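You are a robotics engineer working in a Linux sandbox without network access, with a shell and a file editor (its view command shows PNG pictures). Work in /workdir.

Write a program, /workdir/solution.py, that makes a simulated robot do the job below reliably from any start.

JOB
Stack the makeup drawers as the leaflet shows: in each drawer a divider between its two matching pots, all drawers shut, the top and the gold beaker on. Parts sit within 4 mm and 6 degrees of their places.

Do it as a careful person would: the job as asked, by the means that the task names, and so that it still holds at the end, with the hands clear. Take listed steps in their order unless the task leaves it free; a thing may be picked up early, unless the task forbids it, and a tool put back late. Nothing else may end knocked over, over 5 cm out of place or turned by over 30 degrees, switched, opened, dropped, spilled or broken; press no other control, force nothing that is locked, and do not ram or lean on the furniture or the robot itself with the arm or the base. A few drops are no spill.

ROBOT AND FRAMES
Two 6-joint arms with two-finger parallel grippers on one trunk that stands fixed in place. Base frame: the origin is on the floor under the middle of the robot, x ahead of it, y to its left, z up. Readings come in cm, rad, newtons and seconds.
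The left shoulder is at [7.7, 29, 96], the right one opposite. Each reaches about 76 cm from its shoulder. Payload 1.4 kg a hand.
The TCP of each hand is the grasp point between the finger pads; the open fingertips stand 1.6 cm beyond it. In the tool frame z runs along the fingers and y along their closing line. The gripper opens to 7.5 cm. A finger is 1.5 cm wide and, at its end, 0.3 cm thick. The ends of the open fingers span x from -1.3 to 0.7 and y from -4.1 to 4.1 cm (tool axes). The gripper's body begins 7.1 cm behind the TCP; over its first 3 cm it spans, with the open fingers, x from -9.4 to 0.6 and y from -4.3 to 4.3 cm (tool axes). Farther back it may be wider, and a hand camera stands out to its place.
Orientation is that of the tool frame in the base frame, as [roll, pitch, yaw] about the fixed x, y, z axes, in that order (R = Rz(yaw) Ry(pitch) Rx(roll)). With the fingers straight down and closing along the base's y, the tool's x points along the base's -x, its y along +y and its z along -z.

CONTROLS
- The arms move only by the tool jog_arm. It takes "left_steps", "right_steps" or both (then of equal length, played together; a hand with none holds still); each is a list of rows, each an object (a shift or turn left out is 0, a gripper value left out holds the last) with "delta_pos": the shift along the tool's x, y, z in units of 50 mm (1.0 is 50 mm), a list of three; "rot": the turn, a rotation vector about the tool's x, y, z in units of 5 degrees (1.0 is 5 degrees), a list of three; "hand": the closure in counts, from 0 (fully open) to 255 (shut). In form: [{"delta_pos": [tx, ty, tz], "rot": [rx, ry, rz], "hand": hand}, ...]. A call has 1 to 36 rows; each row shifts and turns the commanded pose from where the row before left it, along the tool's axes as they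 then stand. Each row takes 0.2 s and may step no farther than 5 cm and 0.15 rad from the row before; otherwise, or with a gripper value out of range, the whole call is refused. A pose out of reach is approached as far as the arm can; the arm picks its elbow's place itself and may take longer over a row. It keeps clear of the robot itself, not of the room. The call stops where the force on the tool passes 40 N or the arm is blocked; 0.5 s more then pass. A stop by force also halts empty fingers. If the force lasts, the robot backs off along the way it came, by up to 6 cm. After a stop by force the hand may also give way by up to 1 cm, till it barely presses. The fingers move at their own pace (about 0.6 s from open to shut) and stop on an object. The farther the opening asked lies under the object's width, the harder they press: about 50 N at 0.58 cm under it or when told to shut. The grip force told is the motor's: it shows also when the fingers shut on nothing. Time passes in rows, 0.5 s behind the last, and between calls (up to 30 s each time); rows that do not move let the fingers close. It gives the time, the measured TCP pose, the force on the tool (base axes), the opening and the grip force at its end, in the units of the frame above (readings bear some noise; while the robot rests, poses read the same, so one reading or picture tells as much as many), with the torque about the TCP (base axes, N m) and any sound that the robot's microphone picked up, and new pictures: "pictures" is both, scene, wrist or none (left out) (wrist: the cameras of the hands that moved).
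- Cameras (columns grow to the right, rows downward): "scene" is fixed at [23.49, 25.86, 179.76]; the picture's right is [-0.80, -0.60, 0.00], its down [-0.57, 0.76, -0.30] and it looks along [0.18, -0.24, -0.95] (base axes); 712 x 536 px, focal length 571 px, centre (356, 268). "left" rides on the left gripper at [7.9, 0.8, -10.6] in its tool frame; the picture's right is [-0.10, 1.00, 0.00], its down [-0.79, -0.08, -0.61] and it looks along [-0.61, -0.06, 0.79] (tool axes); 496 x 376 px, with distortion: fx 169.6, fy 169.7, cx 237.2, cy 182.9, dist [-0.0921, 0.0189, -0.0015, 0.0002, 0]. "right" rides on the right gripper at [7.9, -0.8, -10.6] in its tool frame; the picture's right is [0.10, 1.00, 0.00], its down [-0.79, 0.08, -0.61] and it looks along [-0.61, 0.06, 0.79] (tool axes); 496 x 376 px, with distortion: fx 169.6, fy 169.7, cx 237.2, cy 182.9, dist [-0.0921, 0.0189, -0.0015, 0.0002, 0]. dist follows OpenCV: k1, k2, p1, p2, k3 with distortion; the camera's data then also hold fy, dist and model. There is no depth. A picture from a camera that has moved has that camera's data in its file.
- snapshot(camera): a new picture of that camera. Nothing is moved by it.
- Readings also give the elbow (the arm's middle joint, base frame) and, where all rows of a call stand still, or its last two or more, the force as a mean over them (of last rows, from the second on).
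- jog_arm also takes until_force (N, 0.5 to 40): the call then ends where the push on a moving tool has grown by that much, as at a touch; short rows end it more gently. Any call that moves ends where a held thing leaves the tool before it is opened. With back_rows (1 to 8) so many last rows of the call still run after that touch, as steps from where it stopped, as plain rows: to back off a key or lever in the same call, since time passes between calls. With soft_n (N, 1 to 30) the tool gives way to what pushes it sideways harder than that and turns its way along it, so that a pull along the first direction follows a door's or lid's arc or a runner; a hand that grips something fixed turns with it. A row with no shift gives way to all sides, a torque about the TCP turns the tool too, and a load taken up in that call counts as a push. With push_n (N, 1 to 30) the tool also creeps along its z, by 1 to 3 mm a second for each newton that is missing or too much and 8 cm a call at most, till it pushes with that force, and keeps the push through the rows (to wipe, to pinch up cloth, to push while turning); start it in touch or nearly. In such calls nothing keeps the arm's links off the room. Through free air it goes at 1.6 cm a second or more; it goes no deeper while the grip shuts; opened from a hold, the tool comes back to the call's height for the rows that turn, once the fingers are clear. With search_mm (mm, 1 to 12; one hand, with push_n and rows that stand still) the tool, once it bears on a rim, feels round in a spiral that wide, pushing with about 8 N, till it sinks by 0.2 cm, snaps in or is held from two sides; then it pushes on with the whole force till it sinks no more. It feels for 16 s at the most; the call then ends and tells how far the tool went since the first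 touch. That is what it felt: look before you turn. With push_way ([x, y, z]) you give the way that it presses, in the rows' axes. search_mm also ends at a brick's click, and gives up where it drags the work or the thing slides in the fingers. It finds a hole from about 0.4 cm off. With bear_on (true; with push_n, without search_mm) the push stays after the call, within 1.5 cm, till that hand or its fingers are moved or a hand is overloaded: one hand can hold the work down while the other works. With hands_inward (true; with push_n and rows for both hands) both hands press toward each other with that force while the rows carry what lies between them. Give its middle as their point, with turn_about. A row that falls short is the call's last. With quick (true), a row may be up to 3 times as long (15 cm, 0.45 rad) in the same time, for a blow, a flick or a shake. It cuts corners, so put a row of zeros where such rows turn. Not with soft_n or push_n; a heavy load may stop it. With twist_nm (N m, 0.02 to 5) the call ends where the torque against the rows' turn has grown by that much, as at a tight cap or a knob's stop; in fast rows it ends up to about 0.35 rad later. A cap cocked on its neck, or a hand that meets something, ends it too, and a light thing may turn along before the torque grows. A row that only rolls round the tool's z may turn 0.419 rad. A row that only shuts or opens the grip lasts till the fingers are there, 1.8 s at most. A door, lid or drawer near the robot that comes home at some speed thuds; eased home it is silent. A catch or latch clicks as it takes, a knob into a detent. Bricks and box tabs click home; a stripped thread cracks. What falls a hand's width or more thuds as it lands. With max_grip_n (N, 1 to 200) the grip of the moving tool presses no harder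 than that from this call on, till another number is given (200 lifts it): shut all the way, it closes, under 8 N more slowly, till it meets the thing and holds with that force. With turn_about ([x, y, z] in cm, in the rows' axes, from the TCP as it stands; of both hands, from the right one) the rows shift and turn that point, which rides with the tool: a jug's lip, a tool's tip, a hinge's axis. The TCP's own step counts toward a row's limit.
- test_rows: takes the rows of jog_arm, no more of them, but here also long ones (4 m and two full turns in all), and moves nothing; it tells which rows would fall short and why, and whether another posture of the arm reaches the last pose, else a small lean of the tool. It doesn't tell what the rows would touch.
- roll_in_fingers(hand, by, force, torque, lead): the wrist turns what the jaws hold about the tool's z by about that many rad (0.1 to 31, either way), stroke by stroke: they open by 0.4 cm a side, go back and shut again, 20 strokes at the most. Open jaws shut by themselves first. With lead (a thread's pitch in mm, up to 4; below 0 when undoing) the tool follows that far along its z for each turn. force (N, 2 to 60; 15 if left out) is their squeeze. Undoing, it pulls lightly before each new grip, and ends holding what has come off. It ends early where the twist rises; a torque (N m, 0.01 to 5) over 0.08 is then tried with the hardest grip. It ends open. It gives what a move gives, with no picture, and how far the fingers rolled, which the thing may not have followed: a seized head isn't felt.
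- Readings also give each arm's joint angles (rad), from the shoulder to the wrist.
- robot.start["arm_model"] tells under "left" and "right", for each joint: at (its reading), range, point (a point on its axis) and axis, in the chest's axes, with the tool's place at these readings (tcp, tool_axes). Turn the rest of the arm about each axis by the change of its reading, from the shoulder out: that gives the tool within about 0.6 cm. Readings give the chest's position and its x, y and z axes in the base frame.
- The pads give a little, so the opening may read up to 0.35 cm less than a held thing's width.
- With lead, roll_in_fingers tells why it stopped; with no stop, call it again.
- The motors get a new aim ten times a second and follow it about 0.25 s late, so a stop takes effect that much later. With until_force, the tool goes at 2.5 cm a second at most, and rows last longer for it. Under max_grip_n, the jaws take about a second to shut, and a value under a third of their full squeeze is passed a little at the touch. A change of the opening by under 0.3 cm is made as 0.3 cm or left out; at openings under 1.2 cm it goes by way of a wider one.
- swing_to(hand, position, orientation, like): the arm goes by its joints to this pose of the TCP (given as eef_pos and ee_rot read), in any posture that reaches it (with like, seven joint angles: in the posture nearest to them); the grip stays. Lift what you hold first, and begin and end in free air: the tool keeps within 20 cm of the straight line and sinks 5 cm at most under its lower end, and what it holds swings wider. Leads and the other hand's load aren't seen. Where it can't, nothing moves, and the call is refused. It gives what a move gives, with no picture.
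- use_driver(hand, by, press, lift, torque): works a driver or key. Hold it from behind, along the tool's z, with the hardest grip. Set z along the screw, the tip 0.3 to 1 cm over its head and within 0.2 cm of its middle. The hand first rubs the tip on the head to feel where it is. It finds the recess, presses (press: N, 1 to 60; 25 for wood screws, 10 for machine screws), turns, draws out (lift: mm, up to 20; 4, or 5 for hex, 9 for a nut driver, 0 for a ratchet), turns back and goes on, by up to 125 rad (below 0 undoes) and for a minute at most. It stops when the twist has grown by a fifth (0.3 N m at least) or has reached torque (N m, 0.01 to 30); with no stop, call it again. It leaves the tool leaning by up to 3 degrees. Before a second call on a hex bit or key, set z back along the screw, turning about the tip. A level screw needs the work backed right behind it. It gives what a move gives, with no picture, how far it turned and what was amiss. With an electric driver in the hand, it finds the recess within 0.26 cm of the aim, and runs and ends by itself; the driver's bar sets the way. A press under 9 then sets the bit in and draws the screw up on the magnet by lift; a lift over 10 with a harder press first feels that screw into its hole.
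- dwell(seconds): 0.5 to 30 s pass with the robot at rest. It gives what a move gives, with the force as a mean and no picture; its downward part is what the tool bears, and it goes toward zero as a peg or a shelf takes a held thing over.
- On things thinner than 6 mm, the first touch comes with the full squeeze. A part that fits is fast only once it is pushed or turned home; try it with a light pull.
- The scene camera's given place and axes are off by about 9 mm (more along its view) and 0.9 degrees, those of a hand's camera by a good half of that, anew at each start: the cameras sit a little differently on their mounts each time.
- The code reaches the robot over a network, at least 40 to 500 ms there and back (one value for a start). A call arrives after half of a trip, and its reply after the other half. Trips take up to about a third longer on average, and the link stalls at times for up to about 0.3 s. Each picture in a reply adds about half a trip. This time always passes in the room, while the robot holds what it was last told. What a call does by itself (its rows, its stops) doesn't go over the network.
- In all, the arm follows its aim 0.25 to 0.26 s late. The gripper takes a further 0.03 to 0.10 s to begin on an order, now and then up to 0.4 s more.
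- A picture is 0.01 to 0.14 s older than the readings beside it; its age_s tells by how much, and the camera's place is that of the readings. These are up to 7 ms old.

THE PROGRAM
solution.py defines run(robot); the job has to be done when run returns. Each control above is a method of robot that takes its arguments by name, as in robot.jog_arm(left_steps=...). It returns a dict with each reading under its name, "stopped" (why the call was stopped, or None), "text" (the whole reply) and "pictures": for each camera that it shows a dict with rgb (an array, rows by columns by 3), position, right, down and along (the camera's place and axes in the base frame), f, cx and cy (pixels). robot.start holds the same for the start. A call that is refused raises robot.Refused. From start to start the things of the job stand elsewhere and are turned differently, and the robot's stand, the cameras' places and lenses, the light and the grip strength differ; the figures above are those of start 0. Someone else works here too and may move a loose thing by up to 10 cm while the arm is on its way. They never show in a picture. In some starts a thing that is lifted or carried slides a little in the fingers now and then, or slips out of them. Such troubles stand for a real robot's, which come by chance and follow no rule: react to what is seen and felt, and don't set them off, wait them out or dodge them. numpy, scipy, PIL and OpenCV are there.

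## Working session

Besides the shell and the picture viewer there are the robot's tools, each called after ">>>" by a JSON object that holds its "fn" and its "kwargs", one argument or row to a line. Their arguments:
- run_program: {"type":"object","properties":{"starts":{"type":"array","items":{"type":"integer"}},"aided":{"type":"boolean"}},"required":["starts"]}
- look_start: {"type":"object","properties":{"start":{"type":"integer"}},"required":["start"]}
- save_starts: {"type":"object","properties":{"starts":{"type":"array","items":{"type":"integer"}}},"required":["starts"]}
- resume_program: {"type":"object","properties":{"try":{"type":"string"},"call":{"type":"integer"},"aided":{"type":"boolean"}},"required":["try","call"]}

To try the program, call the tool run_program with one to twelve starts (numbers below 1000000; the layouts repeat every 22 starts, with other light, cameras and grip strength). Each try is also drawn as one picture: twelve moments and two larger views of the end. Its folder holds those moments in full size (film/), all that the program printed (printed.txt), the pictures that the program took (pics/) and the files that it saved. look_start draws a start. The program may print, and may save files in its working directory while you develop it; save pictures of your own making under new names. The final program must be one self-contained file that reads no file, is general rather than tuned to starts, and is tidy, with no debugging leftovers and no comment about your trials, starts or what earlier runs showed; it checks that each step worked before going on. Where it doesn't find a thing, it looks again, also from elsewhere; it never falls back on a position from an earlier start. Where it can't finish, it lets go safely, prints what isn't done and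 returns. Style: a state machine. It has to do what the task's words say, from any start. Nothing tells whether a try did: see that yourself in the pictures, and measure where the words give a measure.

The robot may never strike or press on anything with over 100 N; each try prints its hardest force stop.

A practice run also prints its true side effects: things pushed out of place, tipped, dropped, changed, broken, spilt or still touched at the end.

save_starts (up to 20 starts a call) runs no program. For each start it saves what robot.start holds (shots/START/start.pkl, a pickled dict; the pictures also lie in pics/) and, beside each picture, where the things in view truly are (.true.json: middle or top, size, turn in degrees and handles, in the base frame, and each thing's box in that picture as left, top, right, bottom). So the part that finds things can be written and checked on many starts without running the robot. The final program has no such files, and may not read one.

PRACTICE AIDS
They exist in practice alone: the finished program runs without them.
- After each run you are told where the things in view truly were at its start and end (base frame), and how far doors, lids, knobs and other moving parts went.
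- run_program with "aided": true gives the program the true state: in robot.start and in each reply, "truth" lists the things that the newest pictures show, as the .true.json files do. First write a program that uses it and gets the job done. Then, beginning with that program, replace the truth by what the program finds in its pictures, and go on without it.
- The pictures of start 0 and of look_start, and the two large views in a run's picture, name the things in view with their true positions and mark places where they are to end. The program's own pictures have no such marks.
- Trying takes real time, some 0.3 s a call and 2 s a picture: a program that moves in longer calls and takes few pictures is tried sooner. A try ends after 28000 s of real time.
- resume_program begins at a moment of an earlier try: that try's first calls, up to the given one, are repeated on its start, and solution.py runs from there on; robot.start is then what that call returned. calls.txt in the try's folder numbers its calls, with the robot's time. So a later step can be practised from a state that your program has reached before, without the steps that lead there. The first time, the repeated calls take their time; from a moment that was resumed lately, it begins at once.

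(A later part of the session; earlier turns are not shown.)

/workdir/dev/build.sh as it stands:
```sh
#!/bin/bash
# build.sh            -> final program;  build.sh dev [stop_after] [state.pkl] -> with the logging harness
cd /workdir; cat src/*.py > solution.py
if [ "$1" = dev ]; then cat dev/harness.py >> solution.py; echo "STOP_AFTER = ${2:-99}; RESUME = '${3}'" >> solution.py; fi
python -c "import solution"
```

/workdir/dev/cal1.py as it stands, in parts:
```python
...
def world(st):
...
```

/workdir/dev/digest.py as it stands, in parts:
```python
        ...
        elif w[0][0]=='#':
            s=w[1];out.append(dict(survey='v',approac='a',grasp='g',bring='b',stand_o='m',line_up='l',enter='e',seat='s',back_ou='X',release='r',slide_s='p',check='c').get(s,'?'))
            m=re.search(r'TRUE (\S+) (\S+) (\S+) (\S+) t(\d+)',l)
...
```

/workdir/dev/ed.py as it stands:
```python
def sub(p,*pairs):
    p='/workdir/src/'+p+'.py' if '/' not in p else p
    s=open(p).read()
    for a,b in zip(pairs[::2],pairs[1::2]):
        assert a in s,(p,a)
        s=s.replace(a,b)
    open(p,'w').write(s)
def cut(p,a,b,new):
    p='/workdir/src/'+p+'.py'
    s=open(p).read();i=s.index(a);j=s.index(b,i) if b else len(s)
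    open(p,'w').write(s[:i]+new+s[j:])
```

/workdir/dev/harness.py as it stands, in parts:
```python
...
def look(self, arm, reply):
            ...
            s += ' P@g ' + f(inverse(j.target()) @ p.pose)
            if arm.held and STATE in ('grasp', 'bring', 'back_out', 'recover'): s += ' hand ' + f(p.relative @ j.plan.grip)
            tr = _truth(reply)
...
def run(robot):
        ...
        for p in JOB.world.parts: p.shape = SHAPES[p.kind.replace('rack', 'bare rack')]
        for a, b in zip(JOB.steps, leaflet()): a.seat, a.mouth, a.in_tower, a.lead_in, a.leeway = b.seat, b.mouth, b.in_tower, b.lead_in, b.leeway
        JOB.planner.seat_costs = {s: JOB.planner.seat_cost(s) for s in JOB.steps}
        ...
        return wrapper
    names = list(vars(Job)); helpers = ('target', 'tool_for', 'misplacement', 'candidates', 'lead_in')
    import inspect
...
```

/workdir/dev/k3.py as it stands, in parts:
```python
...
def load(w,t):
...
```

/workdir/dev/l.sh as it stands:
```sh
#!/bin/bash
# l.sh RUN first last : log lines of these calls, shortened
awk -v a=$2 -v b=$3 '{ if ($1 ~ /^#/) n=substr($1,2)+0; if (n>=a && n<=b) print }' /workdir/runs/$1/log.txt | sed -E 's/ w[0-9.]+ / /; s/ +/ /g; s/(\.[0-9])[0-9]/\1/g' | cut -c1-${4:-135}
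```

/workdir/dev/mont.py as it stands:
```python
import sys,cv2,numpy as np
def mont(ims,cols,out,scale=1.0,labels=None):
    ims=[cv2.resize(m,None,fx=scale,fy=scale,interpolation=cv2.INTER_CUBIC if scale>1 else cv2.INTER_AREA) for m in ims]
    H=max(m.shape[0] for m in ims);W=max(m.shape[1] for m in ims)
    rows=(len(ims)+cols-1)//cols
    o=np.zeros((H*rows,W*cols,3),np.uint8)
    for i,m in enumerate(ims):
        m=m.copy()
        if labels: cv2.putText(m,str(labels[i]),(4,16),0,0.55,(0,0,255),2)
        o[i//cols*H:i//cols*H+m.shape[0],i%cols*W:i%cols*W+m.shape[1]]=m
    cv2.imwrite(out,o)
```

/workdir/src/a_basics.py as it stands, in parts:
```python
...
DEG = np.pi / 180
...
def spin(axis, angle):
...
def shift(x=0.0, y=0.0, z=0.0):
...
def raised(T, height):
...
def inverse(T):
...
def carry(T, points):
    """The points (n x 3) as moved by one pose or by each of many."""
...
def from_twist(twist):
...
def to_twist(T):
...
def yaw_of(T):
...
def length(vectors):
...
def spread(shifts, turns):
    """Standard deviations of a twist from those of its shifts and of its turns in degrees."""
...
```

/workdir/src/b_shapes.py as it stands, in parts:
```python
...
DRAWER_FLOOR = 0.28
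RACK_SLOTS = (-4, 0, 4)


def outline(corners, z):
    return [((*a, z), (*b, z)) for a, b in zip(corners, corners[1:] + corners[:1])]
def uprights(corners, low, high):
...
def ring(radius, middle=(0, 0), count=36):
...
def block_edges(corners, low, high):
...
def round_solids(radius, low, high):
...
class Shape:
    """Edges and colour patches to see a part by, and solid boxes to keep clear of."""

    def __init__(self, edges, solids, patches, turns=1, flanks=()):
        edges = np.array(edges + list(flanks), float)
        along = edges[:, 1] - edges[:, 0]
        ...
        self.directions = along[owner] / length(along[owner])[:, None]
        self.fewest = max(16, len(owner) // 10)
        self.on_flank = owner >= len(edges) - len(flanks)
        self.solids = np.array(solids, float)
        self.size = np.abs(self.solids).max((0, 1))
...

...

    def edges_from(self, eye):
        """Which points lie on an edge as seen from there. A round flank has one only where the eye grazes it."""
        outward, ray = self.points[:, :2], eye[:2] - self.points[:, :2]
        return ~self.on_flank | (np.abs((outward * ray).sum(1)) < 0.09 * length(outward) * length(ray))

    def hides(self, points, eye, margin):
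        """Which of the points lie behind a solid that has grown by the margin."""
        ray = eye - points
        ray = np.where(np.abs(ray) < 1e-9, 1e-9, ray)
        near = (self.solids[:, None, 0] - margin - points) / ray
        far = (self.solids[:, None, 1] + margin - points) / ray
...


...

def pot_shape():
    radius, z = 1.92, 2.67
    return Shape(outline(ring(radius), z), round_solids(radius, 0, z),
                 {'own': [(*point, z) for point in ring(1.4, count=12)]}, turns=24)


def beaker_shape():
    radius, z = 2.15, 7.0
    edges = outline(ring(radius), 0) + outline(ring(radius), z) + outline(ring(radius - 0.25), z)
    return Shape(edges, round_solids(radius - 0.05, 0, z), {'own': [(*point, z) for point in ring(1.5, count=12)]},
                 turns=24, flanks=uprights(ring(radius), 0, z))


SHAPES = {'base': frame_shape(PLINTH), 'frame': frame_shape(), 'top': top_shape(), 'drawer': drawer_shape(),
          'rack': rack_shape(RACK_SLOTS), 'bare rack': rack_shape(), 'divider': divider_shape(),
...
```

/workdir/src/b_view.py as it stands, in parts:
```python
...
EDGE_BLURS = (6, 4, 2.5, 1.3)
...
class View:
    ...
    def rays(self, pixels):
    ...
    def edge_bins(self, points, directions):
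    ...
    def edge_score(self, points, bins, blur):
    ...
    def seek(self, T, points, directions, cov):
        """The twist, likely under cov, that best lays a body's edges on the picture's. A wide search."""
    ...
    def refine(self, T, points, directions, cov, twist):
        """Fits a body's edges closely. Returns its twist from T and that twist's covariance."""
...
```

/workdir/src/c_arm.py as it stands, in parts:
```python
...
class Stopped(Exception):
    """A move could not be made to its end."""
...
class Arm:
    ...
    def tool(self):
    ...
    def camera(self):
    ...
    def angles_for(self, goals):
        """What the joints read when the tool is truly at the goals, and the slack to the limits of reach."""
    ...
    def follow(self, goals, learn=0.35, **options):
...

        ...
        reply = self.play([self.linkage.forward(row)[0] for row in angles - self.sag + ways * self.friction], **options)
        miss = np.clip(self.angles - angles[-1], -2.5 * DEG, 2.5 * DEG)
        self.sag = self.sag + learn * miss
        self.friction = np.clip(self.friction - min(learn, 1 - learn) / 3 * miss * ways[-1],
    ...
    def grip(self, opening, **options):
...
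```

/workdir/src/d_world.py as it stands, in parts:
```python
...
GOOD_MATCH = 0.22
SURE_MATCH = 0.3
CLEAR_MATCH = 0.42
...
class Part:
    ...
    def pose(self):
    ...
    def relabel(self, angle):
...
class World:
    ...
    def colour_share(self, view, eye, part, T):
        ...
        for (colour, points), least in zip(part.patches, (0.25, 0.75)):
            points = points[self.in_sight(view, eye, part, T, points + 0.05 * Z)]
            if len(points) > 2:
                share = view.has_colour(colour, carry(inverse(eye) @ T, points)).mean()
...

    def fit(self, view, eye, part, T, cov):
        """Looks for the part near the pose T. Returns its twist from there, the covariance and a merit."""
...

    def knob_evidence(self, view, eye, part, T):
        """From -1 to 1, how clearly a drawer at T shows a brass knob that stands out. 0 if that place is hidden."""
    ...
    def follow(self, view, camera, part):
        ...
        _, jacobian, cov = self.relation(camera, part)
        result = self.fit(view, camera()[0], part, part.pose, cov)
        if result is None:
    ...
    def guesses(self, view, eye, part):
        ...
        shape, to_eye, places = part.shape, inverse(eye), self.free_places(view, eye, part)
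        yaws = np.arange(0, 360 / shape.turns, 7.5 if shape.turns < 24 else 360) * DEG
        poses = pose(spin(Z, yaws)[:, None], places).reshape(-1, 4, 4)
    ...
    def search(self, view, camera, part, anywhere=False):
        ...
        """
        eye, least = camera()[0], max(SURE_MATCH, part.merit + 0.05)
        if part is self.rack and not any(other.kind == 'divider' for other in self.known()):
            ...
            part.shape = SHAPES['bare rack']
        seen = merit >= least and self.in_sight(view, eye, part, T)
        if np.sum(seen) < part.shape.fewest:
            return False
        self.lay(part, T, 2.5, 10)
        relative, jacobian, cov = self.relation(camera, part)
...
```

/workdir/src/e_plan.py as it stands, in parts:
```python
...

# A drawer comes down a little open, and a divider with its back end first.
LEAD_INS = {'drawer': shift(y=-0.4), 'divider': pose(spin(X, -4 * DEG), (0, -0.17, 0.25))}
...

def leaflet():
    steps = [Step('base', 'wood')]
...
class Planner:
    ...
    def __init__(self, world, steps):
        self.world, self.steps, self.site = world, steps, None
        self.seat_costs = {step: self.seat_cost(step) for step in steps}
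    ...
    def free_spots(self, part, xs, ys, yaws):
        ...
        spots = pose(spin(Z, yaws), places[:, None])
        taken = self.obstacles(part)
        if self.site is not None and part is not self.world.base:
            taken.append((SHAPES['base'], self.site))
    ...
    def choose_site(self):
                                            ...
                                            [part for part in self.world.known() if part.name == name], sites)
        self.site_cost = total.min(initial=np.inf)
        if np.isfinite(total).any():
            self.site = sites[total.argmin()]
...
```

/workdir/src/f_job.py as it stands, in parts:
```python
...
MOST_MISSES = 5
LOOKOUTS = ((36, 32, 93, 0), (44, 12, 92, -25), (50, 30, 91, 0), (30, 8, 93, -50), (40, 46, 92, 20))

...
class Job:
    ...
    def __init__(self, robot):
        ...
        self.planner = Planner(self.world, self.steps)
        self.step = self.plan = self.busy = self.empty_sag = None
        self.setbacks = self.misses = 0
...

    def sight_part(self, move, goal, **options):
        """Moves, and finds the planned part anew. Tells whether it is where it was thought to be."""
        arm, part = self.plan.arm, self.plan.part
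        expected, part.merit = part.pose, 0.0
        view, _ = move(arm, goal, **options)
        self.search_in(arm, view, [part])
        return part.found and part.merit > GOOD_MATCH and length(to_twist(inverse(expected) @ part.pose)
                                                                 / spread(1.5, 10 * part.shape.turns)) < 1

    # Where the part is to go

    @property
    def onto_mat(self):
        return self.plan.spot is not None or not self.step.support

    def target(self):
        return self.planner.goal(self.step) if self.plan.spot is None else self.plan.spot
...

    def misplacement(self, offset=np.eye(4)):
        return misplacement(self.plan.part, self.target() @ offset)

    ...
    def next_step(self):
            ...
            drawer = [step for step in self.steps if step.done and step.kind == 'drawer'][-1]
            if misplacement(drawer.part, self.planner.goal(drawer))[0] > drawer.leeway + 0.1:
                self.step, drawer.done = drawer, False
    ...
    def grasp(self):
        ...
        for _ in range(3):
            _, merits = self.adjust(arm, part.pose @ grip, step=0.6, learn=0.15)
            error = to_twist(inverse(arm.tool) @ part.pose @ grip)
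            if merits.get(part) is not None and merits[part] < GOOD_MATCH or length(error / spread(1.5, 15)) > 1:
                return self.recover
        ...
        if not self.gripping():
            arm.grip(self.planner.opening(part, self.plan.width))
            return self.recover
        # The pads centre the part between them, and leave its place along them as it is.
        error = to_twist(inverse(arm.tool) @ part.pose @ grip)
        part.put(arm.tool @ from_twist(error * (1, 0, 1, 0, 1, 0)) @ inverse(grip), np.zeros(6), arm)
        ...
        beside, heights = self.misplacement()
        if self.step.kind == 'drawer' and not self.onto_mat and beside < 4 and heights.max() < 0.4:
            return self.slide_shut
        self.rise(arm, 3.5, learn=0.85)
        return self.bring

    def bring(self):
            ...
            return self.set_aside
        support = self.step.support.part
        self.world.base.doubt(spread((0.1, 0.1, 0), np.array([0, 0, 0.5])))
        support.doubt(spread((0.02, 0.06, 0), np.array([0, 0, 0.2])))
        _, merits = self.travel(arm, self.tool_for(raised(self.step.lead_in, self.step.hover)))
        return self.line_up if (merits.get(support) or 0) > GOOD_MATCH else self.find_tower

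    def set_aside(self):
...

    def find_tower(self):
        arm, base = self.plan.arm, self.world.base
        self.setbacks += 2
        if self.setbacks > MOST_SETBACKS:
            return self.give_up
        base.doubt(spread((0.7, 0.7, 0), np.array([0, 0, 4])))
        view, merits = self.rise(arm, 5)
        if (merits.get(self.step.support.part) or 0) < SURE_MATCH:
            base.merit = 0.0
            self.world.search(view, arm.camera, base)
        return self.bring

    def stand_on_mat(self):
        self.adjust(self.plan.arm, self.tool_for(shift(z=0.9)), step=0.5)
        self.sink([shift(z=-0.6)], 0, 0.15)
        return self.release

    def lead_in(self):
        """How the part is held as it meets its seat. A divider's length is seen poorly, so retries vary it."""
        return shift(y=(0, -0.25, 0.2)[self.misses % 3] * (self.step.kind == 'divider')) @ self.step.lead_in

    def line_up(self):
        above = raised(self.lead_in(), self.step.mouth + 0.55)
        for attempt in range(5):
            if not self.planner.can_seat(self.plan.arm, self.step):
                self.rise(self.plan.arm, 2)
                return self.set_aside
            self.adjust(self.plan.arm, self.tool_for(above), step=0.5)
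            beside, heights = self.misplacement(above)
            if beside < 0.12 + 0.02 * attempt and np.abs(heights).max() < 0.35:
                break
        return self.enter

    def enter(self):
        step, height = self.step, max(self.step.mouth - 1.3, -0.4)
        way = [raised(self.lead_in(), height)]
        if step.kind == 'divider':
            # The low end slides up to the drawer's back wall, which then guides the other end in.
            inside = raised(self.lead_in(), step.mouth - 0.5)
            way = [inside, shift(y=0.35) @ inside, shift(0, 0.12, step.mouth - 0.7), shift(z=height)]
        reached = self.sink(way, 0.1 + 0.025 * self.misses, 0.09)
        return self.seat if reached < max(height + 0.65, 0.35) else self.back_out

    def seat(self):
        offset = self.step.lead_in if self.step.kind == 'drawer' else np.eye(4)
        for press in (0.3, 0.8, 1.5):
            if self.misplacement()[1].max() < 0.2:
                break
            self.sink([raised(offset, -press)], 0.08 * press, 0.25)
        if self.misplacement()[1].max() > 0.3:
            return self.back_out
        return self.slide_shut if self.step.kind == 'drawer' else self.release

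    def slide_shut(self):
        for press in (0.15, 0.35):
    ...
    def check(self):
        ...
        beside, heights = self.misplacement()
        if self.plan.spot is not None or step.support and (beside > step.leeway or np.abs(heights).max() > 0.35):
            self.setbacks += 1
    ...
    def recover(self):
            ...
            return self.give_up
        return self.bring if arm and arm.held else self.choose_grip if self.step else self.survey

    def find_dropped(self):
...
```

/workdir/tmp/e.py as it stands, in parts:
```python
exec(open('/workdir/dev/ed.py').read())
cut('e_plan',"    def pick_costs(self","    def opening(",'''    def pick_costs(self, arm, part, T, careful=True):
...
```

```bash
cd /workdir && cat > dev/moved.py <<'EOF'
# things whose true place changed while they were not the planned part
exec(open('/workdir/dev/lib.py').read())
for run in sorted(sum([glob.glob('/workdir/runs/'+a) for a in sys.argv[1:]],[])):
    if not os.path.exists(run+'/trace.pkl'): continue
    TR=pickle.load(open(run+'/trace.pkl','rb'))[0];last={};out=[]
    for t in TR:
        held=[(k,T) for k,c,T,h in t['parts'] if h]
        for x in t['truth'] or []:
            key=x.get('id',x['name']);c=np.array(x['centre'])
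            prev=last.setdefault(x['name'],[])
            if c[2]<79 and not any(length(c-p)<0.8 for p,n in prev):
                if t['n']>16 and not any(k in x['name'] for k,T in held) and t['tag'] not in('release','check'): out.append(f"#{t['n']} {t['tag']} {x['name']} {c} from {min([length(c-p) for p,n in prev],default=0):.1f}")
                prev.append((c,t['n']))
    print(run.split('/')[-1],out[:4])
EOF
python dev/moved.py '01[123]*' | cut -c1-330; python - <<'EOF'
import pickle
TR=pickle.load(open('/workdir/runs/013_start129/trace.pkl','rb'))[0]
print(TR[20]['truth'][:2])
EOF
```

```text
011_start110 ['#153 find_again brush beaker [ 41.  -38.6  78.3] from 0.0', '#153 find_again red t-shirt [60.3 56.4 78.4] from 0.0', '#153 find_again green felt board [50.6 -2.2 74.4] from 0.0', '#163 bring divider holder [ 53.7 -22.3  75.4] from 0.0']
011_start129 []
012_start111 []
012_start112 []
012_start113 []
012_start114 []
012_start115 []
012_start129 []
013_start111 ['#17 approach drawer tower base [50.5 -1.2 78.1] from 9.2']
013_start112 []
013_start113 ['#171 find_again brush beaker [ 43.1 -18.8  78.3] from 0.0', '#171 find_again green felt board [51.8 17.8 74.4] from 0.0', '#171 find_again divider holder [55.5 -2.3 75.4] from 0.0', '#185 approach red t-shirt [60.3 76.4 78.4] from 0.0']
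013_start114 []
013_start115 []
013_start116 ['#25 find_dropped drawer tower base [51.3 -2.4 78.1] from 8.7', '#60 bring stacking frame [34.3 16.1 78.7] from 1.6', '#88 stand_on_mat stacking frame [19.9 27.6 73.8] from 18.1', '#275 find_again brush beaker [ 44.2 -38.5  78.3] from 0.0']
013_start117 []
013_start118 []
013_start119 ['#54 approach divider holder [ 55.7 -20.7  75.4] from 0.0', '#72 bring green felt board [52.3 -0.7 74.4] from 0.0']
013_start120 []
013_start121 []
013_start129 []
[{'name': 'drawer tower base', 'centre': [43.5, -1.4, 78.1], 'size': [15.6, 10.0, 6.6], 'yaw': -106.0, 'tilt': 0, 'foot_top_z': [74.8, 81.3]}, {'name': 'makeup drawer', 'centre': [52.0, 33.9, 76.6], 'size': [11.6, 9.4, 3.6], 'yaw': -91.0, 'tilt': 0, 'foot_top_z': [74.8, 78.4]}]
```

```bash
cd /workdir && cat > dev/moved.py <<'EOF'
# things whose true place changed while nothing of their kind was held
exec(open('/workdir/dev/lib.py').read())
N={'drawer tower base':1,'stacking frame':2,'makeup drawer':3}
for run in sorted(sum([glob.glob('/workdir/runs/'+a) for a in sys.argv[1:]],[])):
    if not os.path.exists(run+'/trace.pkl'): continue
    TR=pickle.load(open(run+'/trace.pkl','rb'))[0];seen={};out=[];touched=set()
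    for t in TR:
        touched|={k for k,c,T,h in t['parts'] if h}
        for x in t['truth'] or []:
            c=np.array(x['centre']);prev=seen.setdefault(x['name'],[]);k=x['name'].split()[-1]
            if k not in touched and not any(length(c-p)<0.8 for p,n in prev): prev.append((c,t['n']))
    print(run.split('/')[-1],{k.split()[-1]:len(v) for k,v in seen.items()})
EOF
python dev/moved.py '01[123]*' | cut -c1-230 | tr -d "'"; ls runs/013_start129 | grep -v '^v0' | head -30
```

```text
011_start110 {base: 1, drawer: 3, divider: 3, pot: 2, frame: 2, top: 1, beaker: 1, t-shirt: 1, board: 1, holder: 1, leaflet: 1}
011_start129 {base: 1, drawer: 3, divider: 3, pot: 2, frame: 2, top: 1}
012_start111 {base: 1, drawer: 3, divider: 3, pot: 2, frame: 2, top: 1}
012_start112 {base: 1, drawer: 3, divider: 3, pot: 2, frame: 2, top: 1}
012_start113 {base: 1, drawer: 3, divider: 3, pot: 2, frame: 2, top: 1}
012_start114 {base: 1, drawer: 3, divider: 3, pot: 2, frame: 2, top: 1}
012_start115 {base: 1, drawer: 3, divider: 3, pot: 2, frame: 2, top: 1}
012_start129 {base: 1, drawer: 3, divider: 3, pot: 2, frame: 2, top: 1}
013_start111 {base: 2, drawer: 3, divider: 3, pot: 2, frame: 2, top: 1}
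013_start112 {base: 1, drawer: 3, divider: 3, pot: 2, frame: 2, top: 1}
013_start113 {base: 1, drawer: 3, divider: 3, pot: 2, frame: 2, top: 1, beaker: 1, board: 1, holder: 1, t-shirt: 1, leaflet: 1}
013_start114 {base: 1, drawer: 3, divider: 3, pot: 2, frame: 2, top: 1}
013_start115 {base: 1, drawer: 3, divider: 3, pot: 2, frame: 2, top: 1}
013_start116 {base: 1, drawer: 3, divider: 3, pot: 2, frame: 12, top: 1, beaker: 1, t-shirt: 1, board: 1, holder: 1, leaflet: 1}
013_start117 {base: 1, drawer: 3, divider: 3, pot: 2, frame: 2, top: 1}
013_start118 {base: 1, drawer: 3, divider: 3, pot: 2, frame: 2, top: 1}
013_start119 {base: 1, drawer: 3, divider: 3, pot: 2, frame: 2, top: 1, beaker: 1, holder: 1, board: 1}
013_start120 {base: 1, drawer: 3, divider: 3, pot: 2, frame: 2, top: 1}
013_start121 {base: 1, drawer: 3, divider: 3, pot: 2, frame: 2, top: 1}
013_start129 {base: 1, drawer: 3, divider: 3, pot: 2, frame: 2, top: 1}
calls.txt
film
film.png
log.txt
pics
printed.txt
solution.py
state00_16.pkl
state01_27.pkl
state02_48.pkl
state03_59.pkl
state04_71.pkl
state05_82.pkl
state06_107.pkl
state07_121.pkl
state08_133.pkl
state09_144.pkl
state10_174.pkl
state11_187.pkl
state12_201.pkl
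state13_213.pkl
state14_224.pkl
state15_237.pkl
state16_249.pkl
state17_276.pkl
trace.pkl
```

```bash
cd /workdir && dev/l.sh 013_start111 15 30 150; cat runs/013_start111/printed.txt | tail -5 | cut -c1-300; dev/l.sh 013_start116 15 28 150
```

```text
 #15 survey r Fz1 off0.1 | po64 po71 po67 po67
 #16 survey r Fz-1 off0.1 | be50 po67 po70 po69 po64
APPROACH wood base at 0 cm right at [59.7 -3.6 74.8] yaw -76 grip [-6.5 -0.9 4.3] tilt 37 cost 2.6 spot None
 #17 approac r Fz0 off0.4 T@g 1.4 1.0 55.8/-0.2 -0.2 0.2 | ba*2 fr8
APPROACH wood base at 0 cm right at [50.8 -1.1 74.8] yaw -75 grip [ 6.5 -1.0 4.5] tilt 19 cost 1.6 spot None
 #18 approac r Fz-0 off0.4 T@g -0.1 2.0 55.9/0.2 -0.1 0.1 | ba*59
 #19 approac r Fz-0 off0.4 T@g -0.2 -0.4 34.3/0.1 0.3 0.2 | ba*59
 #20 grasp r Fz1 off0.5 T@g -0.3 0.1 0.3/0.0 -0.0 0.2 | ba*61
 #22 grasp r Fz-7 off-2.8 P@g -5.3 45.5 7.2/-3.9 -2.0 -0.6 hand -0.5 -0.0 0.2/0.2 -0.2 0.2 | ba*61
 #23 bring r Fz-3 off-1.7 P@g 5.6 -6.5 15.7/-1.1 -1.5 0.3 hand -0.4 -0.0 0.2/0.2 -0.2 0.2 | ba*62
 #24 stand_o r Fz-5 off-1.8 P@g 2.4 -2.3 7.2/-0.5 -0.7 0.2 | ba*63
 #25 stand_o r Fz-2 off-1.1 P@g 0.9 0.3 1.2/0.1 -0.1 0.1 | ba*62
 #27 release r Fz-1 off-0.4 P@g 0.9 0.5 0.9/0.0 -0.4 -0.0 | ba*60
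APPROACH yellow drawer at 2 cm left at [51.4 33.3 74.7] yaw -89 grip [ 1.8 -3.7 2.7 ] tilt 28 cost 0.8 spot None
 #29 approac l Fz-0 off0.0 T@g -4.5 2.3 53.5/-0.2 0.4 1.2 | dr*64 fr33
 #30 approac l Fz-0 off0.2 T@g -0.8 -0.6 35.0/-0.1 0.1 0.3 | dr*64
Not done: yellow drawer at 2 cm
 #15 survey r Fz1 off-0.1 | po47 po58 po61
 #16 survey r Fz1 off-0.2 | be38 po51 po59 po66
APPROACH wood base at 0 cm right at [61.7 -4. 74.8] yaw 50 grip [-0.5 3.9 4.3] tilt 37 cost 7.7 spot (array([50.5, -2.5]), -15)
 #17 approac r Fz0 off-0.3 T@g -1.9 -3.8 53.7/-0.7 -0.5 0.4 | ba*52
 #18 approac r Fz0 off0.2 T@g -2.4 -1.1 32.6/0.1 0.6 0.3 | ba*50 fr28
 #19 approac r Fz-1 off-0.3 T@g -0.5 1.0 33.5/0.2 0.3 0.0 | ba*48 fr27
 #20 grasp r Fz1 off0.5 T@g 2.1 0.2 2.6/-0.0 -0.1 0.1 | ba*48 fr13
 #21 grasp r Fz0 off-0.5 T@g 0.2 0.2 -2.2/0.1 -0.0 0.0 | ba*34 fr13
 #23 grasp r Fz-6 off-3.2 P@g 104.4 6.2 5.4/-0.7 3.7 65.1 hand -1.7 0.2 -1.3/0.1 -0.1 0.0 | ba*36 fr13
 STOPPED stopped in row 18 (right hand): the held thing left the tool; the commanded pose is now the measured one
 RAISED stopped in row 18 (right hand): the held
RECOVER 
FIND_DROPPED 
 #25 find_dr r Fz-1 off-0.3 | 
APPROACH wood base at 0 cm left at [52.3 -3.2 74.8] yaw 6 grip [-0.6 3.9 4.4] tilt 28 cost 0.5 spot None
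 #27 approac l Fz-1 off-0.3 T@g 0.3 1.1 53.3/0.4 0.1 0.4 | ba*58
 #28 approac l Fz1 off0.3 T@g -0.0 -0.1 34.4/-0.1 0.0 0.1 | ba*55 fr20
```

```bash
cd /workdir && cat > tmp/e1.py <<'EOF'
exec(open('/workdir/dev/ed.py').read())
sub('b_shapes',
"def __init__(self, edges, solids, patches, turns=1, flanks=()):\n        edges = np.array(edges + list(flanks), float)",
"def __init__(self, edges, solids, patches, turns=1):\n        edges = np.array(edges, float)",
"""        self.fewest = max(16, len(owner) // 10)
        self.on_flank = owner >= len(edges) - len(flanks)
""","""        self.fewest = FEWEST_POINTS if turns == ROUND else max(FEWEST_POINTS, len(owner) // 10)
""",
"RACK_SLOTS = (-4, 0, 4)\n","RACK_SLOTS = (-4, 0, 4)\nROUND = 24\nFEWEST_POINTS = 16\n",
'"""Edges and colour patches to see a part by, and solid boxes to keep clear of."""',
'"""Edges and colour patches to see a part by, solid boxes to keep clear of, and how many turns look alike."""')
cut('b_shapes','    def edges_from','    def hides','''    def edges_from(self, eye):
        """Which points lie on an edge as seen from there. A round wall has an upright one where the eye grazes it."""
        if self.turns != ROUND:
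            return True
        outward, ray = self.points[:, :2], eye[:2] - self.points[:, :2]
        facing = (outward * ray).sum(1) / length(outward) / length(ray)
        on_top = self.points[:, 2] > self.size[2] - 0.01
        return np.where(self.directions[:, 2] > 0.9, np.abs(facing) < 0.09, on_top | (facing > 0))

''')
cut('b_shapes','def pot_shape','SHAPES =','''def pot_shape():
    radius, z = 1.92, 2.67
    edges = (outline(ring(radius), z) + outline(ring(radius), 1.57) + outline(ring(1.88), 0.08)
             + uprights(ring(radius), 0.2, 2.5))
    return Shape(edges, round_solids(radius - 0.05, 0, z), {'own': [(*point, z) for point in ring(1.4, count=12)]}, ROUND)


def beaker_shape():
    radius, z = 2.15, 7.0
    edges = block_edges(ring(radius), 0, z) + outline(ring(radius - 0.25), z)
    return Shape(edges, round_solids(radius - 0.05, 0, z), {'own': [(*point, z) for point in ring(1.5, count=12)]}, ROUND)


''')
sub('d_world',
"""            points = points[self.in_sight(view, eye, part, T, points + 0.05 * Z)]
""","""            rays = (inverse(T) @ eye)[:3, 3] - points
            points = points[self.in_sight(view, eye, part, T, points + 0.05 * Z) & (rays[:, 2] > 0.3 * length(rays))]
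""",
"7.5 if shape.turns < 24 else 360","360 if shape.turns == ROUND else 7.5",
"result = self.fit(view, camera()[0], part, part.pose, cov)","result = self.fit(view, camera()[0], part, part.pose, cov, glimpse=True)",
"eye, least = camera()[0], max(SURE_MATCH, part.merit + 0.05)",
"eye, least = camera()[0], max(CLEAR_MATCH, part.merit + 0.05) if part.found else SURE_MATCH",
"""        seen = merit >= least and self.in_sight(view, eye, part, T)
        if np.sum(seen) < part.shape.fewest:
            return False
""","""        seen = merit >= least and self.in_sight(view, eye, part, T)
        if np.sum(seen) < FEWEST_POINTS:
            return False
""")
cut('d_world','    def fit(','    def knob_evidence','''    def fit(self, view, eye, part, T, cov, glimpse=False):
        """Looks for the part near the pose T. Returns its twist from there, the covariance and a merit.

        Returns None if too little of it is in sight. A glimpse counts on request, if it matches well.
        """
        shape, relative = part.shape, inverse(eye) @ T
        fewest = FEWEST_POINTS if glimpse else shape.fewest
        seen = self.in_sight(view, eye, part, T)
        if seen.sum() < fewest:
            return None
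        twist = view.seek(relative, shape.points[seen], shape.directions[seen], cov)
        if length(twist) > 0.2:
            seen = self.in_sight(view, eye, part, T @ from_twist(twist))
        if seen.sum() < fewest:
            return None
        points, directions = shape.points[seen], shape.directions[seen]
        twist, after = view.refine(relative, points, directions, cov, twist)
        relative = relative @ from_twist(twist)
        points, directions = carry(relative, points), directions @ relative[:3, :3].T
        merit = view.edge_score(points, view.edge_bins(points, directions), EDGE_BLURS[-1])
        merit *= self.colour_share(view, eye, part, eye @ relative)
        return (twist, after, merit) if seen.sum() >= shape.fewest or merit > SURE_MATCH else None

''')
sub('c_arm',"""        miss = np.clip(self.angles - angles[-1], -2.5 * DEG, 2.5 * DEG)
""","""        if learn and self.tool[2, 3] > goals[-1][2, 3] + 1.3 and reply[self.side + '_contact_force'][2] > 7:
            raise Stopped('something is in the way')
        miss = np.clip(self.angles - angles[-1], -2.5 * DEG, 2.5 * DEG)
""")
cut('e_plan','# A drawer comes down a little open','def leaflet','''# How far a seated part may seem to be beside its place and above it.
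LEEWAYS = {'drawer': (0.3, 0.7), 'divider': (0.55, 0.8), 'pot': (0.28, 0.8), 'beaker': (0.35, 0.4)}


class Step:
    """One part of the leaflet: its seat on the part below, and the height at which it first meets that part."""

    def __init__(self, kind, colour, support=None, seat=np.eye(4), mouth=0.0):
        self.kind, self.name, self.support, self.seat, self.mouth = kind, f'{colour} {kind}', support, seat, mouth
        self.in_tower = support.in_tower @ seat if support else seat
        self.landing = shift(y=-0.4 * (kind == 'drawer'))
        self.hover = mouth + (2.8 if kind in LEEWAYS else 2)
        self.leeway, self.headroom = LEEWAYS.get(kind, (0.4, 0.45))
        self.put_down_cost = 25 if kind == 'divider' else 6
        self.part, self.done = None, False

    def __str__(self):
        return f'{self.name} at {self.in_tower[2, 3]:.0f} cm'

    def ways_in(self, misses):
        """Lists of offsets from the seat that lead from just above the mouth to inside it."""
        if self.kind == 'drawer':
            return [self.dipping(end, 5.78, 5 * DEG, 0.1, 0) for end in (X, -X)]
        if self.kind == 'divider':
            # A held divider's length is seen poorly, so each new try starts somewhere else along it.
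            return [self.dipping(Y, 3.55, 4 * DEG, 0.04, (0, -0.25, 0.2)[misses % 3])]
        return [raised(self.landing, np.array([self.mouth + 0.55, max(self.mouth - 1.3, -0.4)]))]

    def dipping(self, end, half, angle, play, aside):
        """One end dips in and slides up to the wall, which then guides the other end in."""
        tilted = pose(spin(np.cross(Z, end), angle), half * np.sin(angle) * Z)
        stages = ((tilted, aside - play - 0.14, 0.55), (tilted, aside - play - 0.14, -0.5),
                  (tilted, aside + play + 0.14, -0.5), (np.eye(4), play + 0.08, -0.7), (np.eye(4), 0, -1.3))
        return np.array([self.landing @ pose(place=along * end + (self.mouth + up) * Z) @ T for T, along, up in stages])


''')
sub('e_plan',"        self.site_cost = total.min(initial=np.inf)\n","",
"self.world, self.steps, self.site = world, steps, None","self.world, self.steps, self.site, self.blocked = world, steps, None, []",
"        taken = self.obstacles(part)\n","        taken = self.obstacles(part) + self.blocked\n")

cut('f_job','    def sight_part','    # Where the part is to go','''    def sight_part(self, move, goal, **options):
        """Moves, and finds the planned part anew. Tells whether it is where it was thought to be."""
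        arm, part = self.plan.arm, self.plan.part
        expected, part.merit = part.pose, 0.0
        view, _ = move(arm, goal, **options)
        self.search_in(arm, view, [part])
        if part.merit < GOOD_MATCH:
            return False
        angle, like = yaw_of(inverse(part.pose) @ expected), 2 * np.pi / part.shape.turns
        part.relabel(angle if part.shape.turns == ROUND else like * round(angle / like))
        return length(to_twist(inverse(expected) @ part.pose) / spread(1.5, 10)) < 1

    def tower_seen(self, merits):
        return any((merits.get(step.part) or 0) > SURE_MATCH for step in self.steps if step.done)

''')
sub('f_job',"self.step = self.plan = self.busy = self.empty_sag = None","self.step = self.plan = self.way = self.busy = self.empty_sag = None",
"""            _, merits = self.adjust(arm, part.pose @ grip, step=0.6, learn=0.15)
""","""            self.adjust(arm, part.pose @ grip, step=0.6, learn=0.15)
""",
"if merits.get(part) is not None and merits[part] < GOOD_MATCH or length(error / spread(1.5, 15)) > 1:","if length(error / spread(1.5, 15)) > 1:",
"""            arm.grip(self.planner.opening(part, self.plan.width))
            return self.recover
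""","""            arm.grip(self.planner.opening(part, self.plan.width))
            self.rise(arm, 4)
            return self.find_again
""",
"drawer.leeway + 0.1:","drawer.leeway:",
"""        if self.step.kind == 'drawer' and not self.onto_mat and beside < 4 and heights.max() < 0.4:
            return self.slide_shut
        self.rise(arm, 3.5, learn=0.85)
        return self.bring
""","""        if self.step.kind == 'drawer' and not self.onto_mat and beside < 4 and heights.max() < self.step.headroom:
            return self.slide_shut
        return self.lift

    def lift(self):
        arm = self.plan.arm
        height = arm.tool[2, 3] + 3.5
        for _ in range(2):
            if arm.tool[2, 3] < height - 1.2:
                self.rise(arm, height - arm.tool[2, 3], learn=0.85)
        return self.bring
""",
"""        support = self.step.support.part
        self.world.base.doubt(spread((0.1, 0.1, 0), np.array([0, 0, 0.5])))
        support.doubt(spread((0.02, 0.06, 0), np.array([0, 0, 0.2])))
        _, merits = self.travel(arm, self.tool_for(raised(self.step.lead_in, self.step.hover)))
        return self.line_up if (merits.get(support) or 0) > GOOD_MATCH else self.find_tower
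""","""        self.world.base.doubt(spread((0.1, 0.1, 0), np.array([0, 0, 0.5])))
        self.step.support.part.doubt(spread((0.02, 0.06, 0), np.array([0, 0, 0.2])))
        _, merits = self.travel(arm, self.hovering())
        return self.line_up if self.tower_seen(merits) else self.find_tower
""",
"""    def misplacement(self, offset=np.eye(4)):
""","""    def hovering(self):
        return self.tool_for(raised(self.step.landing, self.step.hover))

    def misplacement(self, offset=np.eye(4)):
""",
"LOOKOUTS = (","GLANCES = ((-6, 0, 2), (-3, 0, 6), (-3, 8, 3), (-3, -8, 3), (8, 0, 4))\nLOOKOUTS = (",
"""        if self.plan.spot is not None or step.support and (beside > step.leeway or np.abs(heights).max() > 0.35):""",
"""        if self.plan.spot is not None or step.support and (beside > step.leeway or heights.max() > step.headroom):""",
"""        return self.bring if arm and arm.held else self.choose_grip if self.step else self.survey
""","""        if not (arm and arm.held):
            return self.choose_grip if self.step else self.survey
        if self.onto_mat and self.misplacement()[0] < 6:
            self.planner.blocked.append((arm.held.shape, self.target()))
            return self.set_aside
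        return self.bring
""")
cut('f_job','    def find_tower','    def stand_on_mat','''    def find_tower(self):
        """Looks past the load from other places, given toward the camera's side, across and up."""
        arm, base = self.plan.arm, self.world.base
        self.setbacks += 1
        for glance in GLANCES:
            goal = self.hovering()
            goal[:3, 3] += spin(Z, yaw_of(goal)) @ glance
            if arm.angles_for(goal)[1] < 0.02:
                continue
            view, merits = self.travel(arm, goal)
            if not self.tower_seen(merits):
                base.doubt(spread((0.7, 0.7, 0), np.array([0, 0, 4])))
                merits = self.world.observe(view, arm.camera)
            if self.tower_seen(merits):
                self.travel(arm, self.hovering())
                return self.line_up
            base.merit = 0.0
            if self.world.search(view, arm.camera, base) and self.setbacks <= MOST_SETBACKS:
                return self.bring
        return self.set_aside

''')
cut('f_job','    def lead_in','    def slide_shut','''    def line_up(self):
        arm = self.plan.arm
        self.way = max(self.step.ways_in(self.misses), key=lambda way: arm.angles_for(self.tool_for(way))[1].min())
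        for attempt in range(5):
            if not self.planner.can_seat(arm, self.step):
                self.rise(arm, 2)
                return self.set_aside
            self.adjust(arm, self.tool_for(self.way[0]), step=0.5)
            beside, heights = self.misplacement(self.way[0])
            if beside < 0.12 + 0.02 * attempt and np.abs(heights).max() < 0.35:
                break
        return self.enter

    def enter(self):
        circle = 0 if self.step.kind in ('drawer', 'pot') else 0.1 + 0.025 * self.misses
        reached = self.sink(self.way[1:], circle, 0.09)
        return self.seat if reached < max(self.way[-1][2, 3] + 0.65, self.step.headroom) else self.back_out

    def seat(self):
        step = self.step
        for press in (0.3, 0.8, 1.5):
            if self.misplacement()[1].max() < step.headroom / 2:
                break
            self.sink([raised(step.landing, -press)], 0.08 * press, 0.25)
        if self.misplacement()[1].max() > step.headroom:
            return self.back_out
        for _ in range(2):
            if step.kind == 'pot' and self.misplacement()[0] > 0.15:
                self.adjust(self.plan.arm, self.tool_for(np.eye(4)), step=0.15, learn=0)
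        return self.slide_shut if step.kind == 'drawer' else self.release

''')
sub('/workdir/dev/harness.py',"helpers = ('target', 'tool_for', 'misplacement', 'candidates', 'lead_in')","helpers = ('target', 'tool_for', 'misplacement', 'candidates')",
"a.seat, a.mouth, a.in_tower, a.lead_in, a.leeway = b.seat, b.mouth, b.in_tower, b.lead_in, b.leeway","vars(a).update({k: v for k, v in vars(b).items() if k not in ('part', 'done', 'support')})",
"if arm.held and STATE in ('grasp', 'bring'","if arm.held and STATE in ('lift', 'bring'")
sub('/workdir/dev/digest.py',"grasp='g',","grasp='g',lift='u',")
EOF
python tmp/e1.py && dev/build.sh dev && cat dev/t5.py
```

```text
exec(open('/workdir/dev/lib.py').read())
for st in map(int,sys.argv[1:]):
    L=pickle.load(open(f'/workdir/runs/008_start{st}/log.pkl','rb'));r=dict(L)['scene'];tp=truth_parts(r['truth'])
    class R: start=L[0][1]
    w=World(R);A={a.side:a for a in w.arms};v=View(r['pictures']['scene']);w.find_mat(v);t0=time.time()
    for p in w.parts: w.search(v,w.scene_camera,p)
    s=f"{st} miss {[p.kind[:3] for p in w.parts if not p.found]}"
    for h,r in L[1:3]: a=A[h];a.take_in(r);w.find_fingers(a,r)
    for h,r in L[4:]:
        a=A[h];a.take_in(r);v=w.hand_view(a,r);m=w.observe(v,a.camera)
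        for p,x in m.items():
            if x is not None and x<GOOD_MATCH: p.rest=None;s+=f' -{p.kind[:3]}'
        for p in w.parts:
            if not p.found and w.search(v,a.camera,p): s+=f' +{p.kind[:3]}'
        if h=='right': s+=' | '+' '.join(f'{p.kind[:2]}{x*100:.0f}' for p,x in m.items() if x is not None and p.kind in('rack','divider'))
    e=versus(w,tp);print(s,'END',[p.kind[:3] for p in w.parts if not p.found],' '.join(f'{p.kind[:2]}{length(x[:2])*10:.0f}/{x[2]*10:.0f}/{x[3]:.0f}' for p,x in e.items() if length(x[:3])>.25 or abs(x[3])>2))
```

```bash
cd /workdir && grep -n "ROUND\|def ways_in\|GLANCES\|def lift" src/*.py | cut -c1-140 && tail -1 solution.py && python dev/t5.py 110 111 113 115 118 120 2>&1 | cut -c1-260
```

```text
src/b_shapes.py:10:ROUND = 24
src/b_shapes.py:55:        self.fewest = FEWEST_POINTS if turns == ROUND else max(FEWEST_POINTS, len(owner) // 10)
src/b_shapes.py:75:        if self.turns != ROUND:
src/b_shapes.py:150:    return Shape(edges, round_solids(radius - 0.05, 0, z), {'own': [(*point, z) for point in ring(1.4, count=12)]}, ROUN
src/b_shapes.py:156:    return Shape(edges, round_solids(radius - 0.05, 0, z), {'own': [(*point, z) for point in ring(1.5, count=12)]}, ROUN
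src/d_world.py:297:        yaws = np.arange(0, 360 / shape.turns, 360 if shape.turns == ROUND else 7.5) * DEG
src/e_plan.py:72:    def ways_in(self, misses):
src/f_job.py:6:GLANCES = ((-6, 0, 2), (-3, 0, 6), (-3, 8, 3), (-3, -8, 3), (8, 0, 4))
src/f_job.py:110:        part.relabel(angle if part.shape.turns == ROUND else like * round(angle / like))
src/f_job.py:232:    def lift(self):
src/f_job.py:262:        for glance in GLANCES:
STOP_AFTER = 99; RESUME = ''
110 miss [] | ra51 di48 di54 di50 | ra60 di57 di59 di47 | ra48 di57 | ra54 di44 di46 di45 END [] 
111 miss ['pot', 'pot', 'pot', 'pot', 'pot', 'pot', 'rac', 'div', 'div', 'div'] -fra +fra +pot +pot +pot +pot +pot +pot +pot +pot +rac +div +div +div |  | ra61 di48 di49 di47 | ra51 di56 di43 | ra55 di55 di49 END [] 
113 miss ['dra'] +dra |  | ra47 di48 di46 di46 | ra44 di51 di46 di44 |  END [] to1/-4/-0 fr3/0/0
115 miss [] | ra50 di36 di48 | ra61 di57 di47 di54 | ra52 di55 di52 -bea +bea | ra45 di47 di42 di42 END [] 
118 miss [] | di44 | ra56 di58 di50 di47 | ra47 di53 di54 | ra45 di47 di42 di41 END [] fr4/-1/-0
120 miss [] | ra53 di56 di39 di45 | ra50 di50 di50 di50 |  | ra51 di31 di34 di40 END [] fr4/-5/-2
```

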